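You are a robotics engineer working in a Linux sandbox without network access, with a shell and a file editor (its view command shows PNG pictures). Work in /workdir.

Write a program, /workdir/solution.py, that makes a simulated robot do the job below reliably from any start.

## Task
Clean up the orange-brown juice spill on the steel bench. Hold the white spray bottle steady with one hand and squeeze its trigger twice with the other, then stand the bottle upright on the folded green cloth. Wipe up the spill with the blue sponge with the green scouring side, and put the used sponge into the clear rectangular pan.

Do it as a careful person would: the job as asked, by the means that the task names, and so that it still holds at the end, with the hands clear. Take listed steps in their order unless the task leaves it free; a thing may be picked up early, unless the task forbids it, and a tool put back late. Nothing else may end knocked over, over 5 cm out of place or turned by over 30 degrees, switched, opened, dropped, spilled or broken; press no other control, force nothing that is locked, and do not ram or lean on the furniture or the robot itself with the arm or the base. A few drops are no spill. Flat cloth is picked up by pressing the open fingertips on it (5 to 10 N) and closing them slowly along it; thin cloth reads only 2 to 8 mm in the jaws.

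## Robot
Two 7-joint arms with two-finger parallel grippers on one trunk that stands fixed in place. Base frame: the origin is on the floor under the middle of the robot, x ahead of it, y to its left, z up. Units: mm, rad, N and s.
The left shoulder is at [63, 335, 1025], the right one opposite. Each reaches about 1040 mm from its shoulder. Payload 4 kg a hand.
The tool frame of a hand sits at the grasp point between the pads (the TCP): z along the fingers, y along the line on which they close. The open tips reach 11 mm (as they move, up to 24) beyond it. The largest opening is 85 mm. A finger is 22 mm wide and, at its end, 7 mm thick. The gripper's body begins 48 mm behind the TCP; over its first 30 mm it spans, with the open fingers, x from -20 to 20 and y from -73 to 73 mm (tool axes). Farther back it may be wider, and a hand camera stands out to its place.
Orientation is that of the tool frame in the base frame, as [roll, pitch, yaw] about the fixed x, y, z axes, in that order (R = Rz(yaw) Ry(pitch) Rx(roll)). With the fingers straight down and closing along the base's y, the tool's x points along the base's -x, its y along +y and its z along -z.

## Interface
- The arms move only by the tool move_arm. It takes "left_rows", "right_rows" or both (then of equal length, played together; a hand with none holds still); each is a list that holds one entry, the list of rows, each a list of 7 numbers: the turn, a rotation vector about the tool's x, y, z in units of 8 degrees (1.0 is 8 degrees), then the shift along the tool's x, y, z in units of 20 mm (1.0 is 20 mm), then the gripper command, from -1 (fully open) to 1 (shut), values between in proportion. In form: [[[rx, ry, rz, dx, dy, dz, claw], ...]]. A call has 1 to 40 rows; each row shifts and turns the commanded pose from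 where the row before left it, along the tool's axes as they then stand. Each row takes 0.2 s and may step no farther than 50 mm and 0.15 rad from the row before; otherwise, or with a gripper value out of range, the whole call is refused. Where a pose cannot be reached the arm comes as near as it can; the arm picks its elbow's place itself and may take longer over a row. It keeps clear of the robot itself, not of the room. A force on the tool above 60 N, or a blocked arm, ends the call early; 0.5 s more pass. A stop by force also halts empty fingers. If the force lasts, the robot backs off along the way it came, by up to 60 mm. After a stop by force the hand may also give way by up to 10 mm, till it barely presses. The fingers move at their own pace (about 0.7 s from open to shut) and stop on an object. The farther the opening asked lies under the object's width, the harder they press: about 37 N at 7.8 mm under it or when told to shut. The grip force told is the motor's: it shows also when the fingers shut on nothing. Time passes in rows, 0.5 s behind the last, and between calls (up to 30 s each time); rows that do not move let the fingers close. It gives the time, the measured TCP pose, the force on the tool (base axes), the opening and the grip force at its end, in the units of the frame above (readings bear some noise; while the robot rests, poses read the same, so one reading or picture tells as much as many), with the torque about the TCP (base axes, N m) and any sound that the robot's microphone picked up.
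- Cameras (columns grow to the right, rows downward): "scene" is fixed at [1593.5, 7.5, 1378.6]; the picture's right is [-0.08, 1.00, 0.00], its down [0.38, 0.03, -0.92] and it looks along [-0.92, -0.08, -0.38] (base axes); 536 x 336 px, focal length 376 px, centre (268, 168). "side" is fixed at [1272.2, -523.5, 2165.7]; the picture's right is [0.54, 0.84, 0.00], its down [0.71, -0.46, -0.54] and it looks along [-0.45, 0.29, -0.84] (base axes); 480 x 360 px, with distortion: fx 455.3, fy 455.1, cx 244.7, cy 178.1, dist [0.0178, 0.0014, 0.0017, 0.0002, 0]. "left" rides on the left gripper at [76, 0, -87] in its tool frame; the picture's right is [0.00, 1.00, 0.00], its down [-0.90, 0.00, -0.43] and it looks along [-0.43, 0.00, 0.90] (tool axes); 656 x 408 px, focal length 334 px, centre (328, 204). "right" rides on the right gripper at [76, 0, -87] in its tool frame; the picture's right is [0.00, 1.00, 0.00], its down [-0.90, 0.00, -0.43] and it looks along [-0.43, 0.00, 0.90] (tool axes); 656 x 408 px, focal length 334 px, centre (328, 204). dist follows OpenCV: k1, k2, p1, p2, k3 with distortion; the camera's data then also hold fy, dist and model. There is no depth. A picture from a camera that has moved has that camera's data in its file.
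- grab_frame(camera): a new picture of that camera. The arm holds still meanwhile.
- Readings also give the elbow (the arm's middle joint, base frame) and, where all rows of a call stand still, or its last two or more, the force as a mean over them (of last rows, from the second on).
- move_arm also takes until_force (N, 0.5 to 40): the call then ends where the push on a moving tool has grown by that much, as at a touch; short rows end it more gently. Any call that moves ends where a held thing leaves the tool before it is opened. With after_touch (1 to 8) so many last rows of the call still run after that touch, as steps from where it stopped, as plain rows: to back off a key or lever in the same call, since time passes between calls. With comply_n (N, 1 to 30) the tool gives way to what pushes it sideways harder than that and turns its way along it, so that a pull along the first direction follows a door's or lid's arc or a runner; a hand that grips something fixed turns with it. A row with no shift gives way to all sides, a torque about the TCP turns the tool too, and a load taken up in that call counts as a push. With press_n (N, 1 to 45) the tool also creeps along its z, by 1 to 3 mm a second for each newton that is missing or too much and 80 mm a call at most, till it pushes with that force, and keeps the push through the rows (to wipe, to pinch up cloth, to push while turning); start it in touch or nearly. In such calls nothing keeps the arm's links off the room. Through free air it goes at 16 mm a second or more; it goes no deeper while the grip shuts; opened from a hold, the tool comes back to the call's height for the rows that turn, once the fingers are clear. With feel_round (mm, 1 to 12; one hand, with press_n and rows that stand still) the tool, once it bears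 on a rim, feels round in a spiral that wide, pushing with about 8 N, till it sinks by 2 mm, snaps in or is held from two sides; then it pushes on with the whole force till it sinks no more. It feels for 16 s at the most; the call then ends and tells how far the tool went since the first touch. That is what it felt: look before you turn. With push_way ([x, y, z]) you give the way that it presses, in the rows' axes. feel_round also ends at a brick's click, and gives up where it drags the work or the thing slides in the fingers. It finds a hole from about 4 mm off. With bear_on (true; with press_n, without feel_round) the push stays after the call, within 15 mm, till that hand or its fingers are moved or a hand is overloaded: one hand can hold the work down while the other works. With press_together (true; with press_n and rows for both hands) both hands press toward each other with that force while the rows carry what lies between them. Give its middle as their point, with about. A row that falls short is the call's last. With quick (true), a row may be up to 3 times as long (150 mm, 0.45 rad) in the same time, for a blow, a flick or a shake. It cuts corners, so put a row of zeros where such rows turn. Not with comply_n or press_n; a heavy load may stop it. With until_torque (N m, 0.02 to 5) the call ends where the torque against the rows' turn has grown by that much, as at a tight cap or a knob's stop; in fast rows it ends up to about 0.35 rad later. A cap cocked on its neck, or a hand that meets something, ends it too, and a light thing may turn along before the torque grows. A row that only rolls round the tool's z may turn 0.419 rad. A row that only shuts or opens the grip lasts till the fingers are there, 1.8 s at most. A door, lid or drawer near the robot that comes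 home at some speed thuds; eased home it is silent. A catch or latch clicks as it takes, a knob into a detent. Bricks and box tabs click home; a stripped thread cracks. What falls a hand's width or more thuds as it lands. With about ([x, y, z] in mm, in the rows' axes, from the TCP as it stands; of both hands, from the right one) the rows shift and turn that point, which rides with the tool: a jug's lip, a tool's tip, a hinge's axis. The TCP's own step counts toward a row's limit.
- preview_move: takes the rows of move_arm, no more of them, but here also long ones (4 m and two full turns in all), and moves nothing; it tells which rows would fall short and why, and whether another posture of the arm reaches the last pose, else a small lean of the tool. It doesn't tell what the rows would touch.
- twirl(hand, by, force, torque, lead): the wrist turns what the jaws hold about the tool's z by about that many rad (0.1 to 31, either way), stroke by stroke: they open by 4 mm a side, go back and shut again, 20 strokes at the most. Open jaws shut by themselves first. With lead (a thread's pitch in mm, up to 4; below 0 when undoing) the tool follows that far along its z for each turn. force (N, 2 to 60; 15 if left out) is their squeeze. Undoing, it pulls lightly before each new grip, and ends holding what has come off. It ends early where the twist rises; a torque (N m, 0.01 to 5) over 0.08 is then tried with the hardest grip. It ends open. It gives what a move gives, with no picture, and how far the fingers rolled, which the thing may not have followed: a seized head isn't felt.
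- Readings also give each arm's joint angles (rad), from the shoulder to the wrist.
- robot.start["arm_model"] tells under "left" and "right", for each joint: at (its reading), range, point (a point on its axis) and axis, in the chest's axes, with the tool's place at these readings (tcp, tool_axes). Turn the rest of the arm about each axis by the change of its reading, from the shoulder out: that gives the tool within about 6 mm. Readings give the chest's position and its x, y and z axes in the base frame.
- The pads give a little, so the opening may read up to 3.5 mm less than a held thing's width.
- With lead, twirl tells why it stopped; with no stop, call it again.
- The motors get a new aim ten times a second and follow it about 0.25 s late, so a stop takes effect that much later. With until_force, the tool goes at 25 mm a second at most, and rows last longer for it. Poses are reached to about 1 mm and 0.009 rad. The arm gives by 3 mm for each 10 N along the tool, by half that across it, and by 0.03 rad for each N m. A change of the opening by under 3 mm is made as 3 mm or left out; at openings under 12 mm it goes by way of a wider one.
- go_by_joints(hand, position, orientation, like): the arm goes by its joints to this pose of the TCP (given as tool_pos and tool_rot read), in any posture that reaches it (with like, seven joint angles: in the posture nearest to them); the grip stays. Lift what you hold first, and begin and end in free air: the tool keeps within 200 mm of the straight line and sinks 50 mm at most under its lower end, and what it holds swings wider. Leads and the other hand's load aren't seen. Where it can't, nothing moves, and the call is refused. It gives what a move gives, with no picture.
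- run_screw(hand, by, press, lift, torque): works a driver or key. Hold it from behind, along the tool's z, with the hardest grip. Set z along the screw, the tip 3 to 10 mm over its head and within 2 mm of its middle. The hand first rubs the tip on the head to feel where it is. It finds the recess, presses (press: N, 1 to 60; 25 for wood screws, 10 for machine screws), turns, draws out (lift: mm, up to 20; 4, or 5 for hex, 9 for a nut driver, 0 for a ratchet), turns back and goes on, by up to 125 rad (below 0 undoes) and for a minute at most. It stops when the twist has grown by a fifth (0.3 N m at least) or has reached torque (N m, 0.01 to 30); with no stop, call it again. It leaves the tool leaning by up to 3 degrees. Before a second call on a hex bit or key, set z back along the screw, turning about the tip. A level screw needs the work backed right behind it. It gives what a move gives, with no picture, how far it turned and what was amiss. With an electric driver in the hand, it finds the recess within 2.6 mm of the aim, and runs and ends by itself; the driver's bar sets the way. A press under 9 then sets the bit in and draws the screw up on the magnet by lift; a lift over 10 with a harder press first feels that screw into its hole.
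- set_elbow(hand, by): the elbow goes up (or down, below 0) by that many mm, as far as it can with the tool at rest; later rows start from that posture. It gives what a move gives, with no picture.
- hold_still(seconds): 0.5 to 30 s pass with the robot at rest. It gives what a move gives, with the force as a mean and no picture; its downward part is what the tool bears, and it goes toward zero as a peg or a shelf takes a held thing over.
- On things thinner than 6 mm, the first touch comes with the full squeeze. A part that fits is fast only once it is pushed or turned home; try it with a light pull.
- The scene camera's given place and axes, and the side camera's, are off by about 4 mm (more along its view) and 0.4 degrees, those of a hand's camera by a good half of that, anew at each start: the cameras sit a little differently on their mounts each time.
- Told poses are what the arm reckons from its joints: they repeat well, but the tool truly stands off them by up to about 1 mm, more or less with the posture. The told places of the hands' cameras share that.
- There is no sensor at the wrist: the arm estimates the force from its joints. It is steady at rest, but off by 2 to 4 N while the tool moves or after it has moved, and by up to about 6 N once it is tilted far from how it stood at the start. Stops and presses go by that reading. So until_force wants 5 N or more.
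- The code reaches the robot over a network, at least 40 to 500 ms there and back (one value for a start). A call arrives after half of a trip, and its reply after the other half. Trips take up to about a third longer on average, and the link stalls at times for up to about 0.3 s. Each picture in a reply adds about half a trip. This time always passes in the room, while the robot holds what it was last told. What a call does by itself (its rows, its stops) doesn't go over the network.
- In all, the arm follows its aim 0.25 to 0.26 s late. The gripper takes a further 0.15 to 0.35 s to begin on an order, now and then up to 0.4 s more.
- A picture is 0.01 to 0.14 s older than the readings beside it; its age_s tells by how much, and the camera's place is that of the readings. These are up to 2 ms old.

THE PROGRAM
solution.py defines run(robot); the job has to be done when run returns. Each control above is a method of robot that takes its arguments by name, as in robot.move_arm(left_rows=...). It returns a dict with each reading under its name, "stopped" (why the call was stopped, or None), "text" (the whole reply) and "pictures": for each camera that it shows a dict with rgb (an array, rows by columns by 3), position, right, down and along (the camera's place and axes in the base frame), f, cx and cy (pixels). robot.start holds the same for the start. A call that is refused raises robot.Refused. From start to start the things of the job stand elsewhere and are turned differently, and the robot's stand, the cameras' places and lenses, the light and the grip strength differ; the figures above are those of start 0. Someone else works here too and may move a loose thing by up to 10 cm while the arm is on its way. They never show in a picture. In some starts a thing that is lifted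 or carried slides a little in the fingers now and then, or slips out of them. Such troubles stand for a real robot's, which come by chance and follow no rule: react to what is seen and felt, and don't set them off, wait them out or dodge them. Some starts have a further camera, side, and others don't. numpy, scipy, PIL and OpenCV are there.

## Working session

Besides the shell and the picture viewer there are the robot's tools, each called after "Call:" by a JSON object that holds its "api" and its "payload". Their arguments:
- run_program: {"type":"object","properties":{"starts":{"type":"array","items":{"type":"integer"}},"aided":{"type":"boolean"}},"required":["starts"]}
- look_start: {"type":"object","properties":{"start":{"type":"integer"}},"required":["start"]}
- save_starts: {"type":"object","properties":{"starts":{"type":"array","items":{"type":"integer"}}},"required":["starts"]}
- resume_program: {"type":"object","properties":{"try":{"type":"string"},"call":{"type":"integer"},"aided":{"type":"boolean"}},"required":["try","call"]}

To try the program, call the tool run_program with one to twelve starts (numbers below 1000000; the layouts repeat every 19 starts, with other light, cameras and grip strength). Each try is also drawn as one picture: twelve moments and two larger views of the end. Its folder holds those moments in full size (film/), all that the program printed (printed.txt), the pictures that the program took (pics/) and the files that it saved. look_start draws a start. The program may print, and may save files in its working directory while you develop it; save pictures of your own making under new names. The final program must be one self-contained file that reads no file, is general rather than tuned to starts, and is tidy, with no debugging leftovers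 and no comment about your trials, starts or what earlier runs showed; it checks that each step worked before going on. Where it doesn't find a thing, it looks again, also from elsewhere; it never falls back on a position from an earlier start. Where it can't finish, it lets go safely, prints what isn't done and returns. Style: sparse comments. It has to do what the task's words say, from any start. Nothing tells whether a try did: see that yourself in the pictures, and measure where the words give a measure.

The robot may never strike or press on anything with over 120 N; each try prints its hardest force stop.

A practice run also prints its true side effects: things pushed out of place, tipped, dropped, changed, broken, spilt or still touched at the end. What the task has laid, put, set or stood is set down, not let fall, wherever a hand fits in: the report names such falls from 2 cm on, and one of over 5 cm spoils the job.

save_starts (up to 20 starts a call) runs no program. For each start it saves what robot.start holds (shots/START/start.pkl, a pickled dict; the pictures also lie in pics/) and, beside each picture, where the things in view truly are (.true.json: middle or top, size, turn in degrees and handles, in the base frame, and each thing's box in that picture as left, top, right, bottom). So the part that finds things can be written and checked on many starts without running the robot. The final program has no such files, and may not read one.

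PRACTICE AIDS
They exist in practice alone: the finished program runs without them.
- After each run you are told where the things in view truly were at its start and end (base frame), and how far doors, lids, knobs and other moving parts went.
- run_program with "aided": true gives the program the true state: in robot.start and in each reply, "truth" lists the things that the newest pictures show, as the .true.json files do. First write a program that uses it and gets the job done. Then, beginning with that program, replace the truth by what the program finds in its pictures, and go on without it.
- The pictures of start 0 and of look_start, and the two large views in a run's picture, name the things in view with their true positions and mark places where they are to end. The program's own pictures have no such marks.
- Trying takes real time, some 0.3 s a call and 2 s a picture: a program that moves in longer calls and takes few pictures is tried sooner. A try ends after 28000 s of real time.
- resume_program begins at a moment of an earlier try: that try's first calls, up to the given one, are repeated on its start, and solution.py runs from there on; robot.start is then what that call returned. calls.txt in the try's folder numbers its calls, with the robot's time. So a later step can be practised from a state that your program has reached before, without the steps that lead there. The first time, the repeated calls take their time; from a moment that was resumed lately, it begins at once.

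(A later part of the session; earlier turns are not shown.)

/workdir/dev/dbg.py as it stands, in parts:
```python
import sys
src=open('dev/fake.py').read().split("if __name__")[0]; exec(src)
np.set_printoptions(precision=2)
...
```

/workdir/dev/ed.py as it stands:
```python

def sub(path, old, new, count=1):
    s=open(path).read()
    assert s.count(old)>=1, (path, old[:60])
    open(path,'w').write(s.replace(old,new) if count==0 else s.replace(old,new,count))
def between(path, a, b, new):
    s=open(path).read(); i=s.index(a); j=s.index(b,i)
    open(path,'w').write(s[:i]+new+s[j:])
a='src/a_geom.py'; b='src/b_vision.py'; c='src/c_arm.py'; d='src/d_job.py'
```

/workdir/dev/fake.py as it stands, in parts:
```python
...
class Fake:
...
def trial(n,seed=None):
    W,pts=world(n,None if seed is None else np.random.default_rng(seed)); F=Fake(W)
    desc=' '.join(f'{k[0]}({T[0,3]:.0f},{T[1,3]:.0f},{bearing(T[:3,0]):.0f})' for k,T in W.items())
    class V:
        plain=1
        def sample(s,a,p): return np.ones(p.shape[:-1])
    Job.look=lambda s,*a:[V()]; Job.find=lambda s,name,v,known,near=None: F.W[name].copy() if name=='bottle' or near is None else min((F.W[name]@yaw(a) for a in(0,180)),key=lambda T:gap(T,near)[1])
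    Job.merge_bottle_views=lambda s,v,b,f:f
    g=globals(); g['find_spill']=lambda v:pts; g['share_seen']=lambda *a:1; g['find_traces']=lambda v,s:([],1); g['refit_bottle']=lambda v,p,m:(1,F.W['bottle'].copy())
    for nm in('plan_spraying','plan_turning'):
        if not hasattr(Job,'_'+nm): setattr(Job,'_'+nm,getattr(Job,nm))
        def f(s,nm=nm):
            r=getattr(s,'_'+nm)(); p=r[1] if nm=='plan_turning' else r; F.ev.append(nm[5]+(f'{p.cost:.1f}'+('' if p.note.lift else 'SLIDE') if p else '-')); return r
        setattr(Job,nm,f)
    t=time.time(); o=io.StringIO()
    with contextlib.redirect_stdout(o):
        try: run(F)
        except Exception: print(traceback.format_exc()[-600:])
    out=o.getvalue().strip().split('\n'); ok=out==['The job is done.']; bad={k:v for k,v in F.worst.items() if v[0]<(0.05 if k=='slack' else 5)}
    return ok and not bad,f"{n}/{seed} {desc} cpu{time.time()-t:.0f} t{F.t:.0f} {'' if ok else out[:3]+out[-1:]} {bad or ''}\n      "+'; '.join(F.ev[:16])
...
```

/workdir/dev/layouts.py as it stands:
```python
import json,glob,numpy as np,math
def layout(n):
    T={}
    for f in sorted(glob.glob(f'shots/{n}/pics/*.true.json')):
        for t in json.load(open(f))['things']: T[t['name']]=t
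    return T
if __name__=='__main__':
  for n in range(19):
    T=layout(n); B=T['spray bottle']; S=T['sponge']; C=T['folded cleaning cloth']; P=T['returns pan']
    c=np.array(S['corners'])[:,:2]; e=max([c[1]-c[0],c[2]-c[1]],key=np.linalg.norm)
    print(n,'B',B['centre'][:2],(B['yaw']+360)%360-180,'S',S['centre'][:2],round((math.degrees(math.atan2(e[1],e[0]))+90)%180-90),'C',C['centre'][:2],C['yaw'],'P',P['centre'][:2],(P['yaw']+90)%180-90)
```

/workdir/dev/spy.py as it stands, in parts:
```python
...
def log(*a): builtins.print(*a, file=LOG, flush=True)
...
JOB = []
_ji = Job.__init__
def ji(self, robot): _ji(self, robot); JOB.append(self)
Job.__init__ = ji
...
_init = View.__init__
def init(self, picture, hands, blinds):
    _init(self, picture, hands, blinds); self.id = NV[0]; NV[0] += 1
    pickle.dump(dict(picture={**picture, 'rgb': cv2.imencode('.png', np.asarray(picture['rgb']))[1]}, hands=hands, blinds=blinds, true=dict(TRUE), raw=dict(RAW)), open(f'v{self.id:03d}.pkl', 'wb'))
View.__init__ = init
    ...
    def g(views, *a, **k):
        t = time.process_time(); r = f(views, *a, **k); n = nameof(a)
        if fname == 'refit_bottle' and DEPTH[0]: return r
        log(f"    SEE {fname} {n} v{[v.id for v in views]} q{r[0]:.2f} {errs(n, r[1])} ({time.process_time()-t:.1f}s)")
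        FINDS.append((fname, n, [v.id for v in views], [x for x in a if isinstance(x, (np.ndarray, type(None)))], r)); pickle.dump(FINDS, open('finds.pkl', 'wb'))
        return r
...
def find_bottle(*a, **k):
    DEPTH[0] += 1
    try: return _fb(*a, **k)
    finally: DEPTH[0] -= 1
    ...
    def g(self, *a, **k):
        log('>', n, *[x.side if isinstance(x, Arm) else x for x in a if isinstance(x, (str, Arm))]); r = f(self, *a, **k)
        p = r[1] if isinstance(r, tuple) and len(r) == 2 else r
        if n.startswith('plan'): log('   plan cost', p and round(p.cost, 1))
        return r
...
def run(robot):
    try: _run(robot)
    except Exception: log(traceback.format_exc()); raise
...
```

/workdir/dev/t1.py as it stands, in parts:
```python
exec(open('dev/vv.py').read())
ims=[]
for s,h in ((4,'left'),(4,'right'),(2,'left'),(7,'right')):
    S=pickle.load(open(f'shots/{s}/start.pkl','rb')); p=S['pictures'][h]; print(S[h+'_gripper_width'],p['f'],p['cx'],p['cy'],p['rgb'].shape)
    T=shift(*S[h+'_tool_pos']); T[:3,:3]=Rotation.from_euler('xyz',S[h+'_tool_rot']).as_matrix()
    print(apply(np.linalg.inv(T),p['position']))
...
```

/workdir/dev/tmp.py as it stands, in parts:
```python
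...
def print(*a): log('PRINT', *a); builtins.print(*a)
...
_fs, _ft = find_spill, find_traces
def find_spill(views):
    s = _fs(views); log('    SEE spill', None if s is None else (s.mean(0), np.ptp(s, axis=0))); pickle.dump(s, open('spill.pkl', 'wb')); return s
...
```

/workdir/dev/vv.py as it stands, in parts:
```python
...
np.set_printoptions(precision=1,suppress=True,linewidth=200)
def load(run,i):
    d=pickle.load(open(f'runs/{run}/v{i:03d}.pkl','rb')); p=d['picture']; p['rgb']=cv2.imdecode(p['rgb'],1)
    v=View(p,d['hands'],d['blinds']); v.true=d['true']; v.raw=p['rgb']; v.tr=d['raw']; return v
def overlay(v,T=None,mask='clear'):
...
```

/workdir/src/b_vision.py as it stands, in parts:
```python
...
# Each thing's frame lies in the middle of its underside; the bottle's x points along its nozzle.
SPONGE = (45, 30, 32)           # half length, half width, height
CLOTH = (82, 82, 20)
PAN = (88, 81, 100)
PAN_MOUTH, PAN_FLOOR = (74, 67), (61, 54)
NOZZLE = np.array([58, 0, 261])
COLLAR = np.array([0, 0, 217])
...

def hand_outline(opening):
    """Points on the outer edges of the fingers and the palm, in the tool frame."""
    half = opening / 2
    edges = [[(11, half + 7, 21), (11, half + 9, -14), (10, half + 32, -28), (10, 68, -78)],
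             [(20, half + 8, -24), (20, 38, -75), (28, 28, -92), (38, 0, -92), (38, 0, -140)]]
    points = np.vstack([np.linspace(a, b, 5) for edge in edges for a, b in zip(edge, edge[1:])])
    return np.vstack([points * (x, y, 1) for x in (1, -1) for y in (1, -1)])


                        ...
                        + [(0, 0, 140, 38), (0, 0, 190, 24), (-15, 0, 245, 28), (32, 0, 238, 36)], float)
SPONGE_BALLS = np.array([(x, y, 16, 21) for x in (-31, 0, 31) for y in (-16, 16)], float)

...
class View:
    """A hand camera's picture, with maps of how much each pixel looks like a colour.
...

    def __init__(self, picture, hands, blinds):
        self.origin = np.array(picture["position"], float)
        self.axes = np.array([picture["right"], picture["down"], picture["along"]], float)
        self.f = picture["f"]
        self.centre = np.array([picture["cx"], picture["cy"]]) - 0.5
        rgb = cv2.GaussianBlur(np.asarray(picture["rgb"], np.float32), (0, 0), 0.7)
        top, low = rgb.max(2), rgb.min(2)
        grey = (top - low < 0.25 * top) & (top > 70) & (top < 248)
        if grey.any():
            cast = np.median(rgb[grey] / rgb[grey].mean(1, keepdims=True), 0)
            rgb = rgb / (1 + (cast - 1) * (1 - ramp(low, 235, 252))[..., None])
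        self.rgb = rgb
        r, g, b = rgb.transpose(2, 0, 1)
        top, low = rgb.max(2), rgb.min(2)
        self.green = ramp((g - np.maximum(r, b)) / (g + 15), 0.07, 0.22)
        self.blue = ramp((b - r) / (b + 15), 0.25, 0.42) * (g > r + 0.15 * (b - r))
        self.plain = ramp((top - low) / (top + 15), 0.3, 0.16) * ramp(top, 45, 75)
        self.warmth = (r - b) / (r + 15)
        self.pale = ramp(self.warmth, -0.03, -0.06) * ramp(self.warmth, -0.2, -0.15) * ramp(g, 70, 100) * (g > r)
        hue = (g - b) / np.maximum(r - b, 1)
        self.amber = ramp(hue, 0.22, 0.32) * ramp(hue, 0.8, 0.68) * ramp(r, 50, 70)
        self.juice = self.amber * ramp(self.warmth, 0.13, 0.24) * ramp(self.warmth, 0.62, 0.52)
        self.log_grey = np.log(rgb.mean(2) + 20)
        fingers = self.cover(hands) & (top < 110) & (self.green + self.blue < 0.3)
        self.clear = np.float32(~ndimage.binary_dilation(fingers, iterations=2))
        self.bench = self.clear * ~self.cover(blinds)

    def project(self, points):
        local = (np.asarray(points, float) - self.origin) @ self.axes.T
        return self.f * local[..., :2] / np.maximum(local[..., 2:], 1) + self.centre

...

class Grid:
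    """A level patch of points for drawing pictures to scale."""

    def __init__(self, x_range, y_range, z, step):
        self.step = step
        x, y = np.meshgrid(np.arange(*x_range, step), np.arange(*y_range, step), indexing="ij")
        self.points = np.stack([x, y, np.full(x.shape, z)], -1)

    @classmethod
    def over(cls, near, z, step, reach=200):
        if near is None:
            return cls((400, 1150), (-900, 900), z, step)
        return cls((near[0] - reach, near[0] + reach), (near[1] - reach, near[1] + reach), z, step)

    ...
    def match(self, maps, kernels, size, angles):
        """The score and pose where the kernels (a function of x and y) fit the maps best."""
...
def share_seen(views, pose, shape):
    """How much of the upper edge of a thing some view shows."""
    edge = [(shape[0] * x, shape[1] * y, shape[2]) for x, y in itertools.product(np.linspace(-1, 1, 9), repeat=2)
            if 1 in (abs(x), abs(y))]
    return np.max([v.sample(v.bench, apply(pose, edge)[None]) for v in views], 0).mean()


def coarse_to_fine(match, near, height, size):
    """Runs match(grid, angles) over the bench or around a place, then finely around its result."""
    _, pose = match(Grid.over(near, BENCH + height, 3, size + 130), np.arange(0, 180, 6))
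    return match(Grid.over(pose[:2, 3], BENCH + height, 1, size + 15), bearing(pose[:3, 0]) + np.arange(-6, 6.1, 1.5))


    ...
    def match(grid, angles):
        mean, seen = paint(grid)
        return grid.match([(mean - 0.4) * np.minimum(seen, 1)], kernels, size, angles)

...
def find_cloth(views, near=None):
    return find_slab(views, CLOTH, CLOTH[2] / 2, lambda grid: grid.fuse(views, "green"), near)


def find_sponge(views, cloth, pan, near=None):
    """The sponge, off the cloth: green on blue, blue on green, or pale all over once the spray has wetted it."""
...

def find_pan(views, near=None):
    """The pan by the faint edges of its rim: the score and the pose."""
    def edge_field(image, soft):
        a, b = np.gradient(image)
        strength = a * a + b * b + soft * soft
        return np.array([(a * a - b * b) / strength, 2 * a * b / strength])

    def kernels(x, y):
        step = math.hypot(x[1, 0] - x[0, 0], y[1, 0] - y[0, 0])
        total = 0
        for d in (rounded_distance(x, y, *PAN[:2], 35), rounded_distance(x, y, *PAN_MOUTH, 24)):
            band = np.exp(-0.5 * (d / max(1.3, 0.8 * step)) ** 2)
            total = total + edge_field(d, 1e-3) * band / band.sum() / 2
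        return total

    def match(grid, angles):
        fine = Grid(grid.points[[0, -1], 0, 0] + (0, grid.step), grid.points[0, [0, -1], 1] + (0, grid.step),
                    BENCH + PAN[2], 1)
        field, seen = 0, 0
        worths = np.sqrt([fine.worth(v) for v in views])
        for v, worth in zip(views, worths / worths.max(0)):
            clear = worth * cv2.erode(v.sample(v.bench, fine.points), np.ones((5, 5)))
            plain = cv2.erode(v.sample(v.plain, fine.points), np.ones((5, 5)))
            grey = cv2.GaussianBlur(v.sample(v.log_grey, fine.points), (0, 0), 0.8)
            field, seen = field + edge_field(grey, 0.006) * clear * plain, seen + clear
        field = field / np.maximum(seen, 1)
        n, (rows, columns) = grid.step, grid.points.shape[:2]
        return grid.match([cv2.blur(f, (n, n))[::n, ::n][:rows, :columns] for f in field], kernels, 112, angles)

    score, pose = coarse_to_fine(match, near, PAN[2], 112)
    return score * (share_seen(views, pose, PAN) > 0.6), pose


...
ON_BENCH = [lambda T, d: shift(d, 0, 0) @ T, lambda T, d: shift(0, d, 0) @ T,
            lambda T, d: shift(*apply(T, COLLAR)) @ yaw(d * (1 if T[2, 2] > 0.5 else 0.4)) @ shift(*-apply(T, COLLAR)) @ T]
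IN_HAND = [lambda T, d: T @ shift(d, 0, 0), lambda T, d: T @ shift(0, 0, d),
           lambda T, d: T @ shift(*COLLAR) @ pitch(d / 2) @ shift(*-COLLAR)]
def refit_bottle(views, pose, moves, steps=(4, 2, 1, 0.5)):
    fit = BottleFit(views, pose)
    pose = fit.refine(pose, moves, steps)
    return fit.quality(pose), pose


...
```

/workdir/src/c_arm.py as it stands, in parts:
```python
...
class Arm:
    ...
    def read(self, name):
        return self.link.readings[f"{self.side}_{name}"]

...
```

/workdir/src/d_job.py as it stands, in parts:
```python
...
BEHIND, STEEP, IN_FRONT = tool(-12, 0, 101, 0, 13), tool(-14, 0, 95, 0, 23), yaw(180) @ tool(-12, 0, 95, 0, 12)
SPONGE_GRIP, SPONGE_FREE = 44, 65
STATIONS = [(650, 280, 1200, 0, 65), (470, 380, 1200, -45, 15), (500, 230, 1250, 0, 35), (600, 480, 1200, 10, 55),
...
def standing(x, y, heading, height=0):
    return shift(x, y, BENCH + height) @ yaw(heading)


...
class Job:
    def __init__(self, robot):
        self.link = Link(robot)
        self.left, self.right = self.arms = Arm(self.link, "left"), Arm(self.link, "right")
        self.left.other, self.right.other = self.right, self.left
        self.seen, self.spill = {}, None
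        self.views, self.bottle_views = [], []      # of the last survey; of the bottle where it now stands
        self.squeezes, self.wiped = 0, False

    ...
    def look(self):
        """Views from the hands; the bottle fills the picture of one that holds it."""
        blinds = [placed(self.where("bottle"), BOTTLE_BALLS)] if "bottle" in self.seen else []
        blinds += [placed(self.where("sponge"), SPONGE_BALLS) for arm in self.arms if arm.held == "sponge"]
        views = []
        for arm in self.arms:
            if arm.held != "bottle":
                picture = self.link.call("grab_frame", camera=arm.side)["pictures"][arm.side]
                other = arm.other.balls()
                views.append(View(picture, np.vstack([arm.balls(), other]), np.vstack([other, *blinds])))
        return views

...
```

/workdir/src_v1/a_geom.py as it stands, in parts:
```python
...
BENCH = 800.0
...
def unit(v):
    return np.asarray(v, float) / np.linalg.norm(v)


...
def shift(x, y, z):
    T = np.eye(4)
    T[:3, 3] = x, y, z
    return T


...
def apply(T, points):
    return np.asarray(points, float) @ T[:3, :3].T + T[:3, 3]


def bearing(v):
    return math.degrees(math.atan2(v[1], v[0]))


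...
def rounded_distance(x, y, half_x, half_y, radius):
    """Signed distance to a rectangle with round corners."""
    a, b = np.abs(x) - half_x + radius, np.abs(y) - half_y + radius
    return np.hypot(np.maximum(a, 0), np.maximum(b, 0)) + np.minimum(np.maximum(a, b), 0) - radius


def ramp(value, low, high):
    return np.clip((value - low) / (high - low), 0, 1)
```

View /workdir/dev/m1.png

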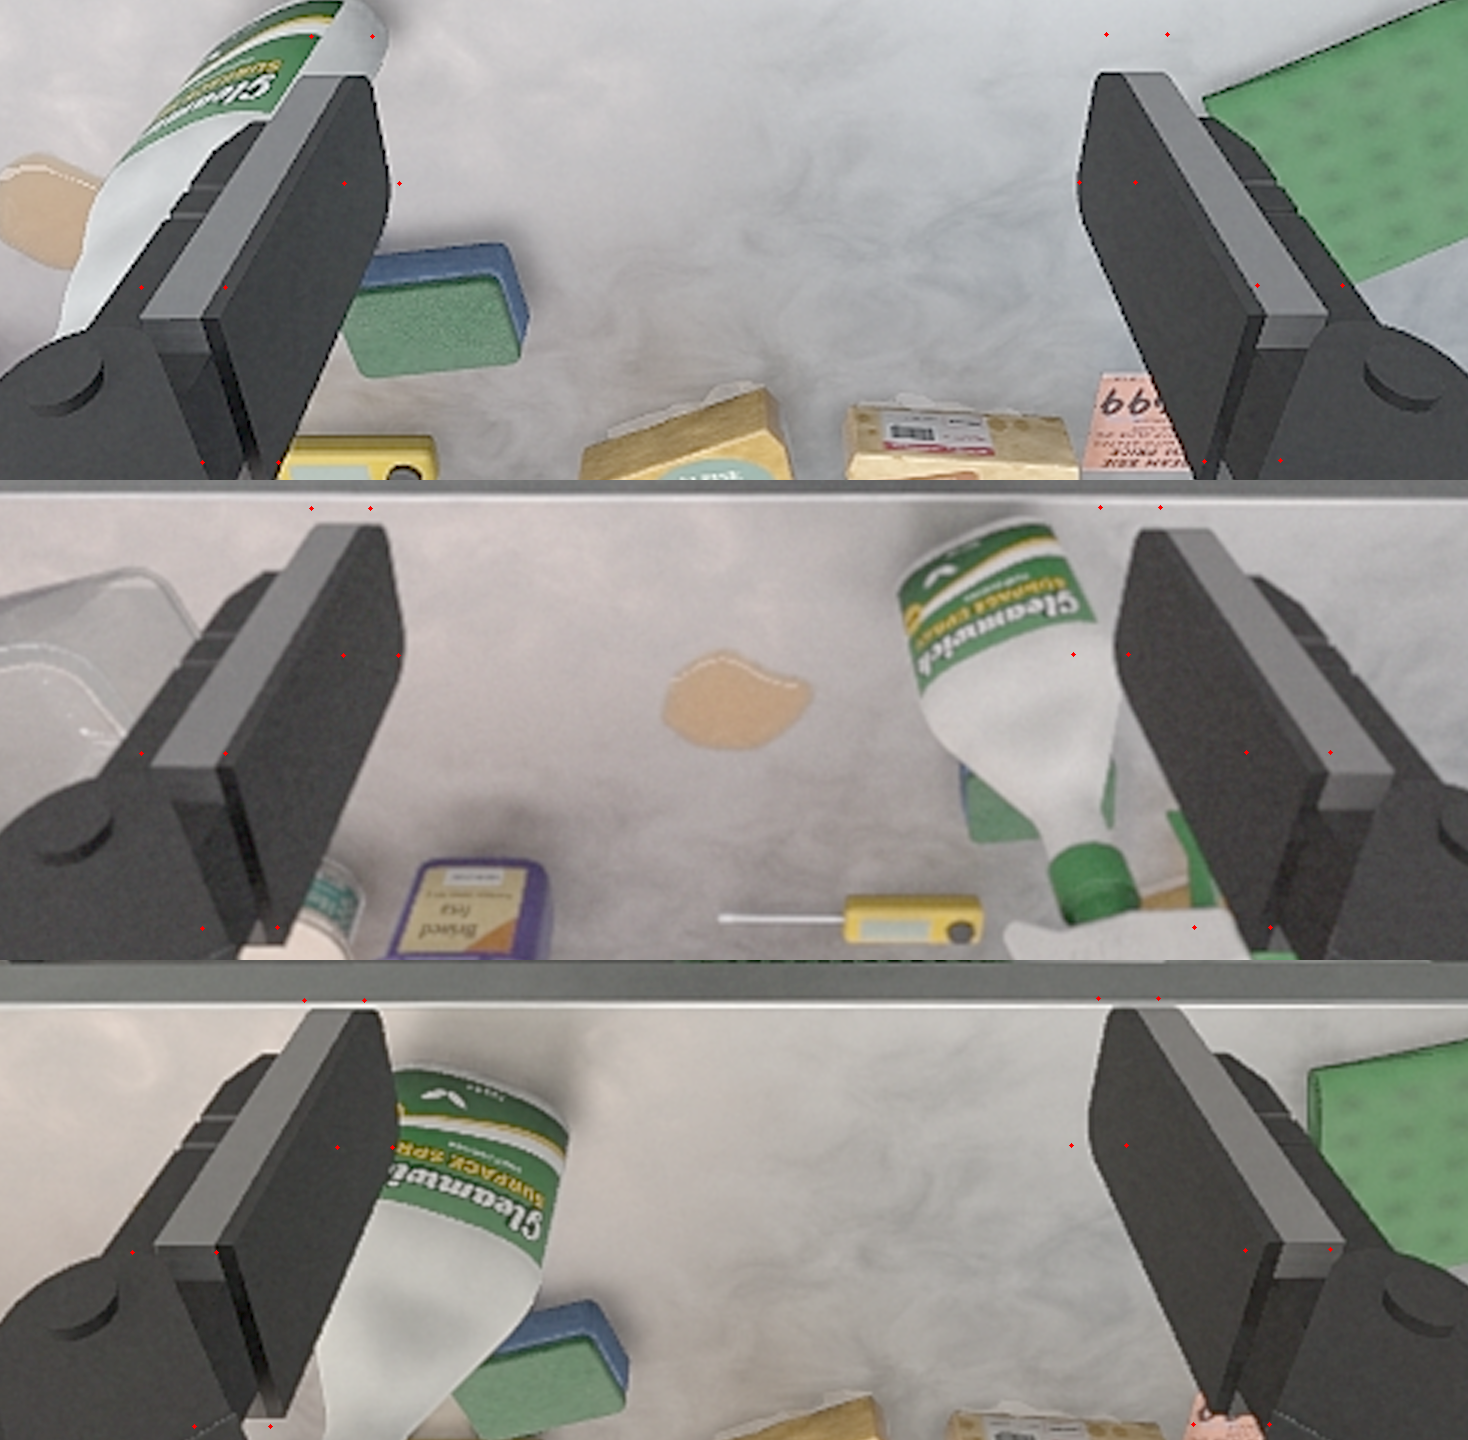

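```bash
cd /workdir && cat > dev/cal.py <<'E'
exec(open('dev/vv.py').read())
D=[]
for s in range(19):
    S=pickle.load(open(f'shots/{s}/start.pkl','rb'))
    for h in ('left','right'):
        T=shift(*S[h+'_tool_pos']); T[:3,:3]=Rotation.from_euler('xyz',S[h+'_tool_rot']).as_matrix()
        D.append((s,h,View(S['pictures'][h],[],[]),T,S[h+'_gripper_width']))
def edges(p):
    i,o,base,tip,far,face,end=p
    return [((11,i,-24),(11,i,6)),((11,o,-24),(11,o,6)),((11,2,base),(11,7,base)),((11,2,tip),(11,7,tip)),((-11,far,-22),(-11,far,5)),((-6,face,end),(6,face,end))]
def score(d,p,offs):
    s,h,v,T,w=d; tot=0
    for (a,b),side in itertools.product(edges(p),(1,-1)):
        P=apply(T,(np.linspace(a,b,10)+(0,w/2,0))*(1,side,1))
        uv=v.project(P[None]-(offs@T[:3,:3].T)[:,None]).astype(np.float32)
        t=unit(uv[0,-1]-uv[0,0]); n=np.float32([t[1],-t[0]])
        a,b=(cv2.remap(v.log_grey,*np.moveaxis(uv+k*n,-1,0).copy(),cv2.INTER_LINEAR) for k in (-1,1))
        tot=tot+np.sqrt(np.abs(a-b)).mean(1)
    return tot/12
def fit(d,p,c=None):
    for step,n in ((0.7,12),(0.25,4)) if c is None else ((0.25,3),):
        c=np.zeros(3) if c is None else c
        offs=c+step*np.array(list(itertools.product(range(-n,n+1),repeat=3))); sc=score(d,p,offs); c=offs[sc.argmax()]
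    return c,sc.max()
p=np.array([1.3,7.5,-26.5,10,0,0,11.])
C=[fit(d,p)[0] for d in D]
for it in range(4):
    for k in (0,1,2,3,4,6):
        best=max((sum(score(d,p+e*np.eye(7)[k],c[None])[0] for d,c in zip(D,C)),e) for e in np.arange(-1.5,1.6,0.25)); p[k]+=best[1]
    R=[fit(d,p) for d in D]; C=[r[0] for r in R]; print(p.tolist(),np.mean(C,0),np.std(C,0),np.percentile([r[1] for r in R],[0,50]).round(2).tolist())
for d,r in zip(D,R): print(d[0],d[1][0],r[0],'%.2f'%r[1],end=' | ')
pickle.dump({(d[0],d[1]):r[0] for d,r in zip(D,R)},open('dev/cal.pkl','wb'))
E
time python dev/cal.py
```

```text
[1.3, 6.5, -26.5, 8.5, 0.0, 0.0, 10.75] [-0.3 -0.3  0.5] [1.9 1.3 2.6] [0.56, 0.67]
[1.3, 6.5, -26.5, 7.25, 0.0, 0.0, 10.75] [-0.3 -0.3  0.4] [1.9 1.3 2.6] [0.58, 0.71]
[1.3, 6.5, -26.5, 7.25, 0.0, 0.0, 10.75] [-0.3 -0.3  0.4] [1.9 1.3 2.6] [0.58, 0.71]
[1.3, 6.5, -26.5, 7.25, 0.0, 0.0, 10.75] [-0.3 -0.3  0.4] [1.9 1.3 2.6] [0.58, 0.71]
0 l [-3.2 -1.4  3.2] 0.66 | 0 r [ 0.  -0.9 -1.8] 0.66 | 1 l [-1.4 -0.7 -0.2] 0.62 | 1 r [-0.4 -1.1  1.8] 0.66 | 2 l [-1.1 -1.4 -0.2] 0.76 | 2 r [-3.2  0.7  1.4] 0.67 | 3 l [ 1.8 -0.7 -6.3] 0.72 | 3 r [2.3 0.7 0.4] 0.80 | 4 l [2.1 0.7 0.7] 0.78 | 4 r [-2.5 -2.8  3.7] 0.65 | 5 l [-0.4 -0.7 -1.9] 0.71 | 5 r [-0.4  0.7  2.1] 0.65 | 6 l [-2.5 -1.6  4.2] 0.60 | 6 r [0.2 1.1 2.1] 0.71 | 7 l [-2.8 -2.3  2.1] 0.72 | 7 r [ 3.  -1.4 -4.9] 0.75 | 8 l [-0.4  0.7  2.1] 0.67 | 8 r [ 0.4 -1.8  3.3] 0.73 | 9 l [ 0.2  2.5 -4. ] 0.72 | 9 r [-1.1 -0.2  0.9] 0.66 | 10 l [ 0.9 -1.1 -0.7] 0.72 | 10 r [-2.1 -0.7  0.9] 0.68 | 11 l [ 1.8 -1.1 -2.3] 0.77 | 11 r [ 0.7 -0.9  2.5] 0.71 | 12 l [ 2.1 -1.6 -1.1] 0.60 | 12 r [-0.4  0.2  2.8] 0.71 | 13 l [-0.9 -1.6  5.8] 0.74 | 13 r [ 4.2  2.5 -0.4] 0.75 | 14 l [-0.2  1.6 -3.5] 0.64 | 14 r [0.9 0.4 0.7] 0.64 | 15 l [-1.6  0.4  1.4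] 0.58 | 15 r [ 0.7 -0.4 -2.8] 0.75 | 16 l [-3.8  2.5 -0.2] 0.74 | 16 r [-3.2 -0.7  1.8] 0.75 | 17 l [-2.3  0.7  3.5] 0.67 | 17 r [ 0.7 -0.7 -0.4] 0.69 | 18 l [ 0.9 -1.4 -1.9] 0.73 | 18 r [ 0.2 -0.2  0.9] 0.75 | 
real	0m51.406s
user	0m44.064s
sys	0m7.533s
```

```bash
cd /workdir && cat > dev/e1.py <<'E'
exec(open('dev/ed.py').read())
sub(b,'def __init__(self, picture, hands, blinds):\n        self.origin = np.array(picture["position"], float)\n        self.axes = np.array([picture["right"], picture["down"], picture["along"]], float)\n',
'def __init__(self, picture, hands=(), blinds=(), offset=(0, 0, 0)):\n        self.axes = np.array([picture["right"], picture["down"], picture["along"]], float)\n        self.origin = picture["position"] + offset @ self.axes\n')
sub(b,'class Grid:','''def camera_offset(view, hand, opening):
    """How far a camera sits off its told place, along its own axes, judged by the edges of the open hand's pads."""
    def sharpness(offsets):
        total = 0
        for (a, b), side in itertools.product(PAD_EDGES, (1, -1)):
            edge = apply(hand, (np.linspace(a, b, 10) + (0, opening / 2, 0)) * (1, side, 1))
            uv = view.project(edge - (offsets @ view.axes)[:, None])
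            across = unit(uv[0, -1] - uv[0, 0])[::-1] * (1, -1)
            sides = [cv2.remap(view.log_grey, np.float32(uv + k * across), None, cv2.INTER_LINEAR) for k in (1, -1)]
            total = total + np.sqrt(np.abs(sides[0] - sides[1])).mean(1)
        return total / (2 * len(PAD_EDGES))

    best = np.zeros(3)
    for step, counts in ((0.7, (8, 8, 15)), (0.25, (3, 3, 6))):
        offsets = best + step * np.array(list(itertools.product(*(range(-n, n + 1) for n in counts))))
        best = offsets[sharpness(offsets).argmax()]
    return best if sharpness(best[None]) > 0.45 else np.zeros(3)


class Grid:''')
sub(a,'def hand_outline','''# Edges of an open finger's pad in the tool frame, with y counted from the pad's face.
PAD_EDGES = [((11, 1.3, -24), (11, 1.3, 6)), ((11, 6.5, -24), (11, 6.5, 6)), ((11, 2, -26.5), (11, 6, -26.5)),
             ((11, 2, 7.3), (11, 6, 7.3)), ((-11, 0, -22), (-11, 0, 5)), ((-6, 0, 10.8), (6, 0, 10.8))]


def hand_outline''')
sub(a,'SPONGE = (45, 30, 32)','SPONGE = (48, 33, 32)')
sub(a,'[(x, y, 16, 21) for x in (-31, 0, 31) for y in (-16, 16)]','[(x, y, 16, 22) for x in (-33, 0, 33) for y in (-18, 18)]')
sub(d,'SPONGE_FREE = 44, 65','SPONGE_FREE = 48, 73')
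sub(d,'''        self.seen, self.spill = {}, None
''','''        self.offsets = {arm: camera_offset(View(robot.start["pictures"][arm.side]), arm.pose, arm.opening)
                        for arm in self.arms}
        self.seen, self.spill = {}, None
''')
sub(d,'np.vstack([other, *blinds])))','np.vstack([other, *blinds]), self.offsets[arm]))')
sub('dev/spy.py','''def init(self, picture, hands, blinds):
    _init(self, picture, hands, blinds); self.id''','''def init(self, picture, hands=(), blinds=(), offset=(0, 0, 0)):
    _init(self, picture, hands, blinds, offset)
    if not len(hands): return
    self.id''')
sub('dev/spy.py','blinds=blinds, true','blinds=blinds, offset=offset, true')
sub('dev/spy.py',"_ji(self, robot); JOB.append(self)","_ji(self, robot); JOB.append(self); log('offsets', *self.offsets.values())")
sub('dev/vv.py',"v=View(p,d['hands'],d['blinds']);","v=View(p,d['hands'],d['blinds'],d['offset'] if 'offset' in d else old_offset(run,p,d['hands']));")
sub('dev/vv.py',"def load(","""import functools
@functools.lru_cache(100)
def start_offset(s,h):
    S=pickle.load(open(f'shots/{s}/start.pkl','rb')); T=shift(*S[h+'_tool_pos']); T[:3,:3]=Rotation.from_euler('xyz',S[h+'_tool_rot']).as_matrix()
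    return camera_offset(View(S['pictures'][h]),T,S[h+'_gripper_width'])
def old_offset(run,p,hands):
    if os.environ.get('NOCAL'): return np.zeros(3)
    n=len(hands)//2; return start_offset(int(run.split('start')[1]),'left' if hands[n-7,1]>0 else 'right')
def load(""")
sub('dev/fake.py',"    g=globals();","    globals().update(camera_offset=lambda *a:0,View=lambda *a:0)\n    g=globals();")
E
python dev/e1.py; cat > dev/evall.py <<'E'
import sys
exec(open('dev/vv.py').read())
ld=functools.lru_cache(40)(load)
def err(n,T,U):
    per=dict(bottle=360,cloth=90).get(n,180)
    return np.linalg.norm((T-U)[:2,3]),abs((bearing(T[:3,0])-bearing(U[:3,0])+per/2)%per-per/2)
def one(run):
    out=[]; done=set()
    for f,n,ids,args,r in pickle.load(open(f'runs/{run}/finds.pkl','rb')):
        if (n,tuple(ids)) in done or n not in NAMES: continue
        done.add((n,tuple(ids))); V=[ld(run,i) for i in ids]; tr=V[-1].true
        if n not in tr or (n=='sponge' and tr[n][2,3]>810) or tr.get('sponge',np.eye(4))[2,3]>1000: continue
        near=next((x for x in args if x is not None and x.shape==(2,)),None)
        if n=='pan': q,T=find_pan(V,near)
        if n=='cloth': q,T=find_cloth(V,near)
        if n=='sponge': q,T=find_sponge(V,tr['cloth'],tr['pan'],near)
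        if n=='bottle':
            if f=='find_bottle': q,T=find_bottle(V,[standing(0,0,0,round((tr[n][2,3]-800)/20)*20)],near)
            else: q,T=refit_bottle(V,args[0],ON_BENCH if args[0][2,3]<825 else IN_HAND)
        out.append((n,min(len(ids),3),run,ids,q,*err(n,T,tr[n])))
    return out
NAMES=sys.argv[1].split(',')
if __name__=='__main__':
    from multiprocessing import Pool
    runs=[os.path.basename(os.path.dirname(p)) for g in sys.argv[2:] for p in sorted(glob.glob(f'runs/{g}*/finds.pkl'))]
    with Pool(2) as p: R=sum(p.map(one,runs,1),[])
    for k in sorted({r[:2] for r in R}):
        S=[r for r in R if r[:2]==k]; v=np.array([r[4:] for r in S]); g=v[v[:,1]<20]
        print(k,len(v),len(g),'q',np.percentile(g[:,0],[0,10,50]).round(2).tolist(),'e',np.percentile(g[:,1],[50,90,100]),'a',np.percentile(g[:,2],[50,90,100]))
        for r in [r for r in S if r[5]>8 or r[6]>10][:6]: print('      ',r[2],r[3],'q%.2f e%.1f a%.0f'%r[4:])
E
time python dev/evall.py bottle,pan,cloth,sponge 017
```

```text
Traceback (most recent call last):
  File "/workdir/dev/e1.py", line 24, in <module>
    sub(a,'def hand_outline','''# Edges of an open finger's pad in the tool frame, with y counted from the pad's face.
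    ~~~^^^^^^^^^^^^^^^^^^^^^^^^^^^^^^^^^^^^^^^^^^^^^^^^^^^^^^^^^^^^^^^^^^^^^^^^^^^^^^^^^^^^^^^^^^^^^^^^^^^^^^^^^^^^^^^
  File "<string>", line 4, in sub
AssertionError: ('src/a_geom.py', 'def hand_outline')
Traceback (most recent call last):
  File "/workdir/dev/evall.py", line 3, in <module>
    ld=functools.lru_cache(40)(load)
       ^^^^^^^^^
NameError: name 'functools' is not defined. Did you forget to import 'functools'?

real	0m0.429s
user	0m0.356s
sys	0m0.062s
```

```bash
cd /workdir && python - <<'E'
s=open('dev/e1.py').read()
s="exec(open('dev/ed.py').read())\n"+s[s.index("sub(a,'def hand_outline'"):].replace("sub(a,","sub(b,")
exec(s)
E
time python dev/evall.py bottle,pan,cloth,sponge 017
```

```text
('bottle', 1) 40 40 q [0.7, 0.72, 0.76] e [2.4 5.1 6.3] a [1.1 2.3 4.1]
('bottle', 2) 71 71 q [0.36, 0.46, 0.55] e [1.9 4.5 7.8] a [1.  3.  4.9]
('bottle', 3) 64 64 q [0.44, 0.47, 0.51] e [2.  3.8 5. ] a [0.5 2.  2.5]
('cloth', 1) 10 10 q [0.78, 0.79, 0.81] e [2.2 3.7 5. ] a [0.5 0.5 1. ]
('cloth', 2) 10 10 q [0.69, 0.7, 0.72] e [2.2 3.3 4.2] a [1.  1.5 1.5]
('cloth', 3) 18 18 q [0.63, 0.68, 0.75] e [2.2 6.4 6.4] a [1.  1.7 2.5]
('pan', 2) 15 14 q [0.27, 0.32, 0.38] e [ 1.4  3.5 12.1] a [ 0.   1.5 87. ]
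       017_start2 [35, 36] q0.22 e161.1 a88
       017_start4 [57, 58] q0.52 e12.1 a87
('pan', 3) 18 18 q [0.43, 0.45, 0.48] e [2.  3.4 9.5] a [ 0.2  1.5 90. ]
       017_start4 [24, 25, 26, 27] q0.43 e9.5 a90
('sponge', 2) 37 35 q [0.71, 0.8, 0.89] e [1.  3.8 7.5] a [0.7 0.9 1.3]
       017_start10 [35, 36] q0.05 e382.2 a11
       017_start8 [37, 38] q0.83 e593.8 a5
('sponge', 3) 15 12 q [0.67, 0.73, 0.78] e [1.7 2.2 4.2] a [0.6 0.8 0.9]
       017_start10 [37, 38, 39, 40] q0.00 e646.3 a6
       017_start10 [37, 38, 39, 40, 41, 42] q0.45 e456.0 a22
       017_start8 [33, 34, 35, 36] q0.43 e459.3 a84
real	1m8.501s
user	2m2.620s
sys	0m6.271s
```

```bash
cd /workdir && cat > dev/showpan.py <<'E'
import sys
exec(open('dev/vv.py').read())
ims=[]
for a in sys.argv[1:]:
    r,ids=a.split(':'); V=[load(r,int(i)) for i in ids.split(',')]; U=V[-1].true['pan']; q,T=find_pan(V,U[:2,3]); print(a,q,T[:2,3],bearing(T[:3,0]),U[:2,3],bearing(U[:3,0]))
    for v in V:
        if share_seen([v],U,PAN)<0.3: continue
        g=Grid.over(U[:2,3],900,0.5,130); im=v.sample(v.raw[:,:,::-1].copy(),g.points); im=np.uint8(np.clip((im-np.float32(np.median(im)))*2.2+128,0,255))
        for P,c in ((T,(0,0,255)),(U,(0,200,0))):
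            x,y,_=np.moveaxis(apply(np.linalg.inv(P),g.points),-1,0)
            for dd in (rounded_distance(x,y,*PAN[:2],35),rounded_distance(x,y,*PAN_MOUTH,24)): im[(np.abs(dd)<0.3)&((x+y)%6<2)]=c
        ims.append(im)
cv2.imwrite('dev/m1.png',np.hstack(ims[:3]))
E
python dev/showpan.py 017_start4:25 017_start4:57,58 017_start2:35,36
```

```text
017_start4:25 0.5448336005210876 [ 693. -554.] 105.00000000000001 [ 702. -556.] -165.0
017_start4:57,58 0.5196453928947449 [ 691. -551.] 108.0 [ 702. -556.] -165.0
017_start2:35,36 0.25091081857681274 [ 764. -458.] 0.0 [ 763. -458.] -180.0
```

View /workdir/dev/m1.png

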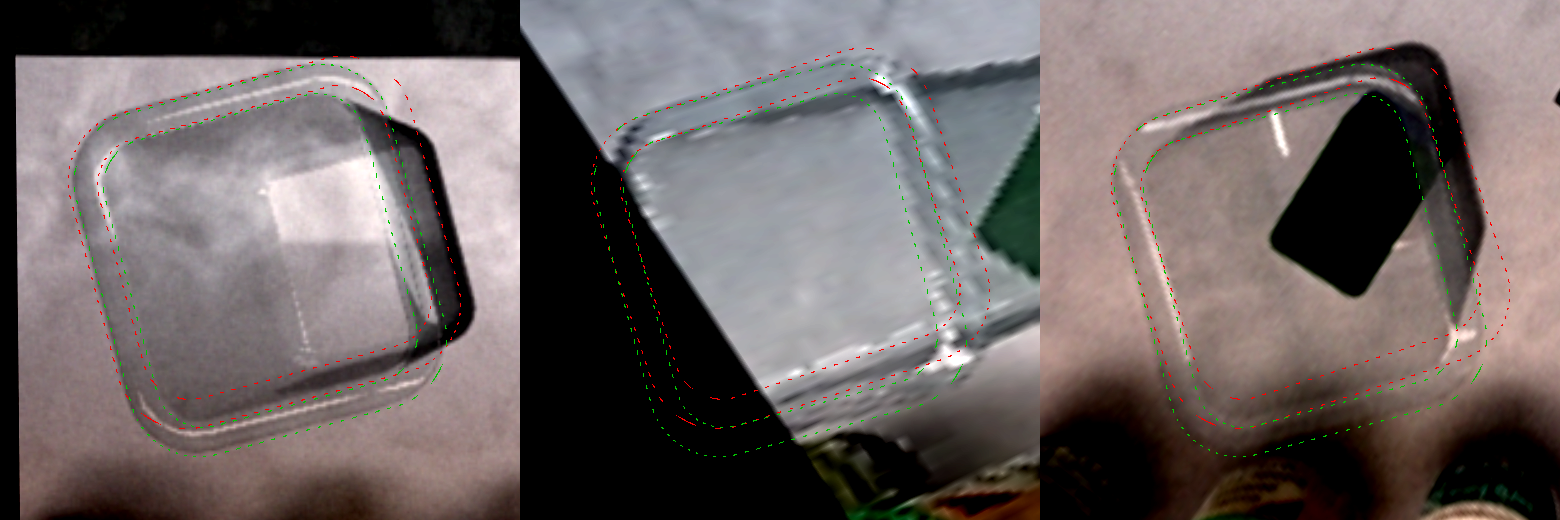

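```bash
cd /workdir && cat > dev/t1.py <<'E'
exec(open('dev/vv.py').read())
# mean edge field in the pan's own frame at several levels
acc={}
for run in [os.path.basename(p) for p in glob.glob('runs/017_start*')]:
    ids={i for f,n,I,a,r in pickle.load(open(f'runs/{run}/finds.pkl','rb')) if n=='pan' for i in I}
    for i in sorted(ids)[:8]:
        v=load(run,i); U=v.true['pan']
        if share_seen([v],U,PAN)<0.5 or v.origin[2]-900<0.6*np.linalg.norm((v.origin-U[:3,3])[:2]): continue
        for z in (1,100):
            g=Grid((-110,110),(-110,110),z,1); P=apply(U,g.points); grey=cv2.GaussianBlur(v.sample(v.log_grey,P),(0,0),0.8); ok=cv2.erode(v.sample(v.bench,P),np.ones((5,5)))
            a,b=np.gradient(grey); s=(a*a+b*b)/(a*a+b*b+0.006**2); s=s*ok
            for fl in (lambda m:m,lambda m:m[::-1],lambda m:m[:,::-1],lambda m:m[::-1,::-1]):
                acc[z]=acc.get(z,0)+np.array([fl(s),fl(ok),fl((a*a-b*b)/(a*a+b*b+0.006**2)*ok)])
ims=[]
for z,(s,n,d) in acc.items():
    m=s/n; d=d/n; ims.append(cv2.resize(np.uint8(m*255),None,fx=3,fy=3))
    print(z,'x',*[f'{k}:{d[110+k,85:135].mean():.2f}' for k in range(48,96,2)]); print(z,'y',*[f'{k}:{-d[85:135,110+k].mean():.2f}' for k in range(42,90,2)])
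cv2.imwrite('dev/m1.png',np.hstack(ims))
E
python dev/t1.py
```

```text
1 x 48:-0.02 50:0.01 52:0.10 54:0.25 56:0.42 58:0.43 60:0.40 62:0.41 64:0.46 66:0.45 68:0.45 70:0.33 72:0.18 74:0.14 76:0.15 78:0.16 80:0.15 82:0.18 84:0.18 86:0.13 88:0.08 90:0.11 92:0.13 94:0.13
1 y 42:0.16 44:0.20 46:0.24 48:0.32 50:0.33 52:0.35 54:0.37 56:0.46 58:0.52 60:0.41 62:0.36 64:0.24 66:0.14 68:0.12 70:0.16 72:0.16 74:0.19 76:0.17 78:0.20 80:0.20 82:0.18 84:0.23 86:0.17 88:0.12
100 x 48:-0.02 50:-0.00 52:0.01 54:0.00 56:0.05 58:0.07 60:0.08 62:0.12 64:0.11 66:0.16 68:0.30 70:0.53 72:0.58 74:0.47 76:0.41 78:0.46 80:0.38 82:0.36 84:0.35 86:0.42 88:0.47 90:0.24 92:0.08 94:0.05
100 y 42:0.04 44:0.05 46:0.12 48:0.14 50:0.10 52:0.08 54:0.09 56:0.13 58:0.10 60:0.14 62:0.32 64:0.58 66:0.64 68:0.47 70:0.37 72:0.40 74:0.36 76:0.38 78:0.40 80:0.42 82:0.44 84:0.21 86:0.07 88:0.08
```

View /workdir/dev/m1.png

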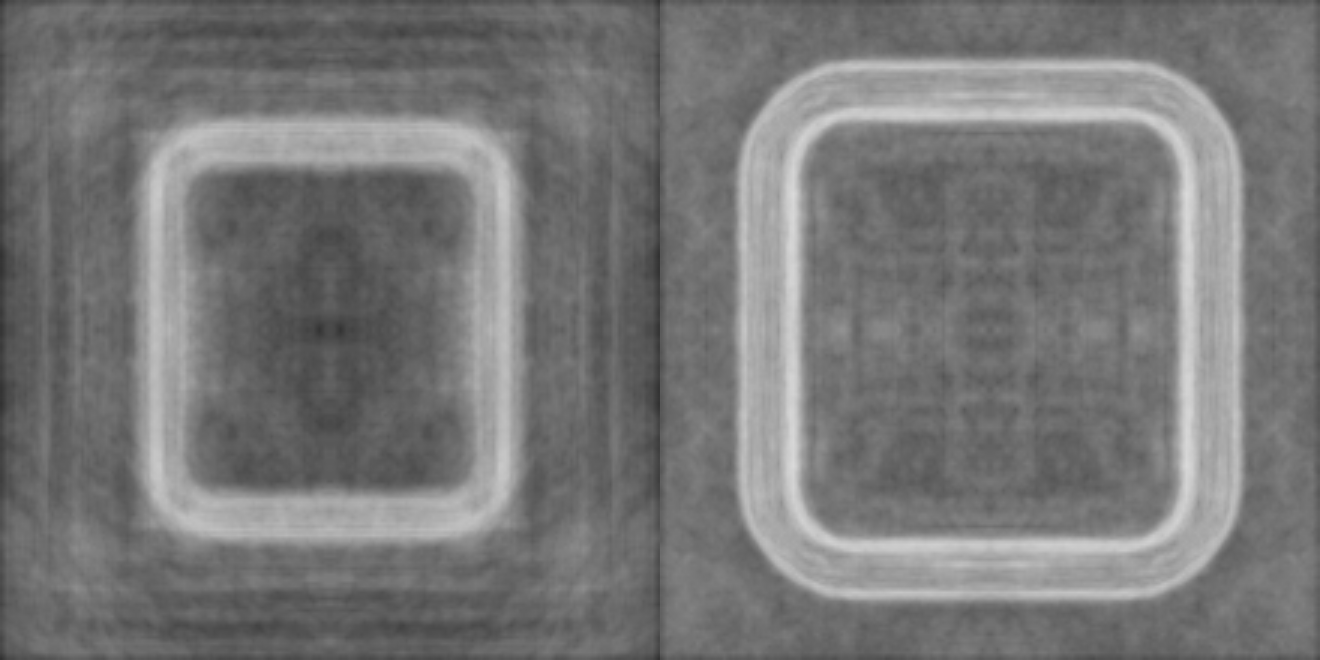

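```bash
cd /workdir && cat > dev/e1.py <<'E'
exec(open('dev/ed.py').read())
between(b,'def find_pan','def find_spill','''def find_pan(views, near=None):
    """The clear pan by the bands of faint edges along its rim and round its floor: the score and the pose."""
    def edge_field(image, soft):
        a, b = np.gradient(image)
        return np.array([a * a - b * b, 2 * a * b]) / (a * a + b * b + soft * soft)

    def kernels(x, y):
        for _, outline, half_width, share in PAN_BANDS:
            d = rounded_distance(x, y, *outline)
            band = ramp(np.abs(d), half_width + 1, half_width - 1)
            flanks = (1 - band) * (np.abs(d) < half_width + 7)
            yield from share * edge_field(d, 1e-3) * (band / band.sum() - 0.7 * flanks / flanks.sum())

    def maps(grid):
        n, (rows, columns) = grid.step, grid.points.shape[:2]
        for level, *_ in PAN_BANDS:
            fine = Grid(*((low, low + n * count) for low, count in zip(grid.points[0, 0], (rows, columns))),
                        BENCH + level, 1)
            field, seen = 0, 0
            worths = np.sqrt([fine.worth(v) for v in views])
            for v, worth in zip(views, worths / worths.max(0)):
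                clear, plain = (cv2.erode(v.sample(m, fine.points), np.ones((5, 5))) for m in (v.bench, v.plain))
                grey = cv2.GaussianBlur(v.sample(v.log_grey, fine.points), (0, 0), 0.8)
                field, seen = field + edge_field(grey, 0.006) * worth * clear * plain, seen + worth * clear
            yield from (cv2.blur(f / np.maximum(seen, 1), (n, n))[::n, ::n] for f in field)

    score, pose = coarse_to_fine(lambda grid, angles: grid.match(list(maps(grid)), kernels, 112, angles), near, 0, 112)
    return score * (share_seen(views, pose, PAN) > 0.6), pose


''')
sub(b,'NOZZLE = ','PAN_BANDS = [(100, (79.5, 73, 30), 10, 0.65), (1, (62.5, 55.5, 20), 8, 0.35)]      # level, outline, half width, share\nNOZZLE = ')
E
python dev/e1.py; time python dev/evall.py pan 017 013_start[1-9] 012
```

```text
('pan', 2) 35 23 q [0.0, 0.16, 0.22] e [ 1.4  3.3 11.4] a [0.  1.3 2. ]
       017_start2 [35, 36] q0.12 e168.3 a84
       017_start4 [55, 56] q0.12 e224.0 a69
       012_start0 [21, 22] q0.00 e203.5 a84
       012_start0 [33, 34] q0.00 e300.3 a60
       012_start0 [45, 46] q0.11 e280.7 a56
       012_start0 [57, 58] q0.10 e344.0 a57
('pan', 3) 127 127 q [0.24, 0.29, 0.35] e [2.2 3.2 5. ] a [0.  1.5 1.5]
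real	3m45.365s
user	6m45.191s
sys	0m27.660s
```

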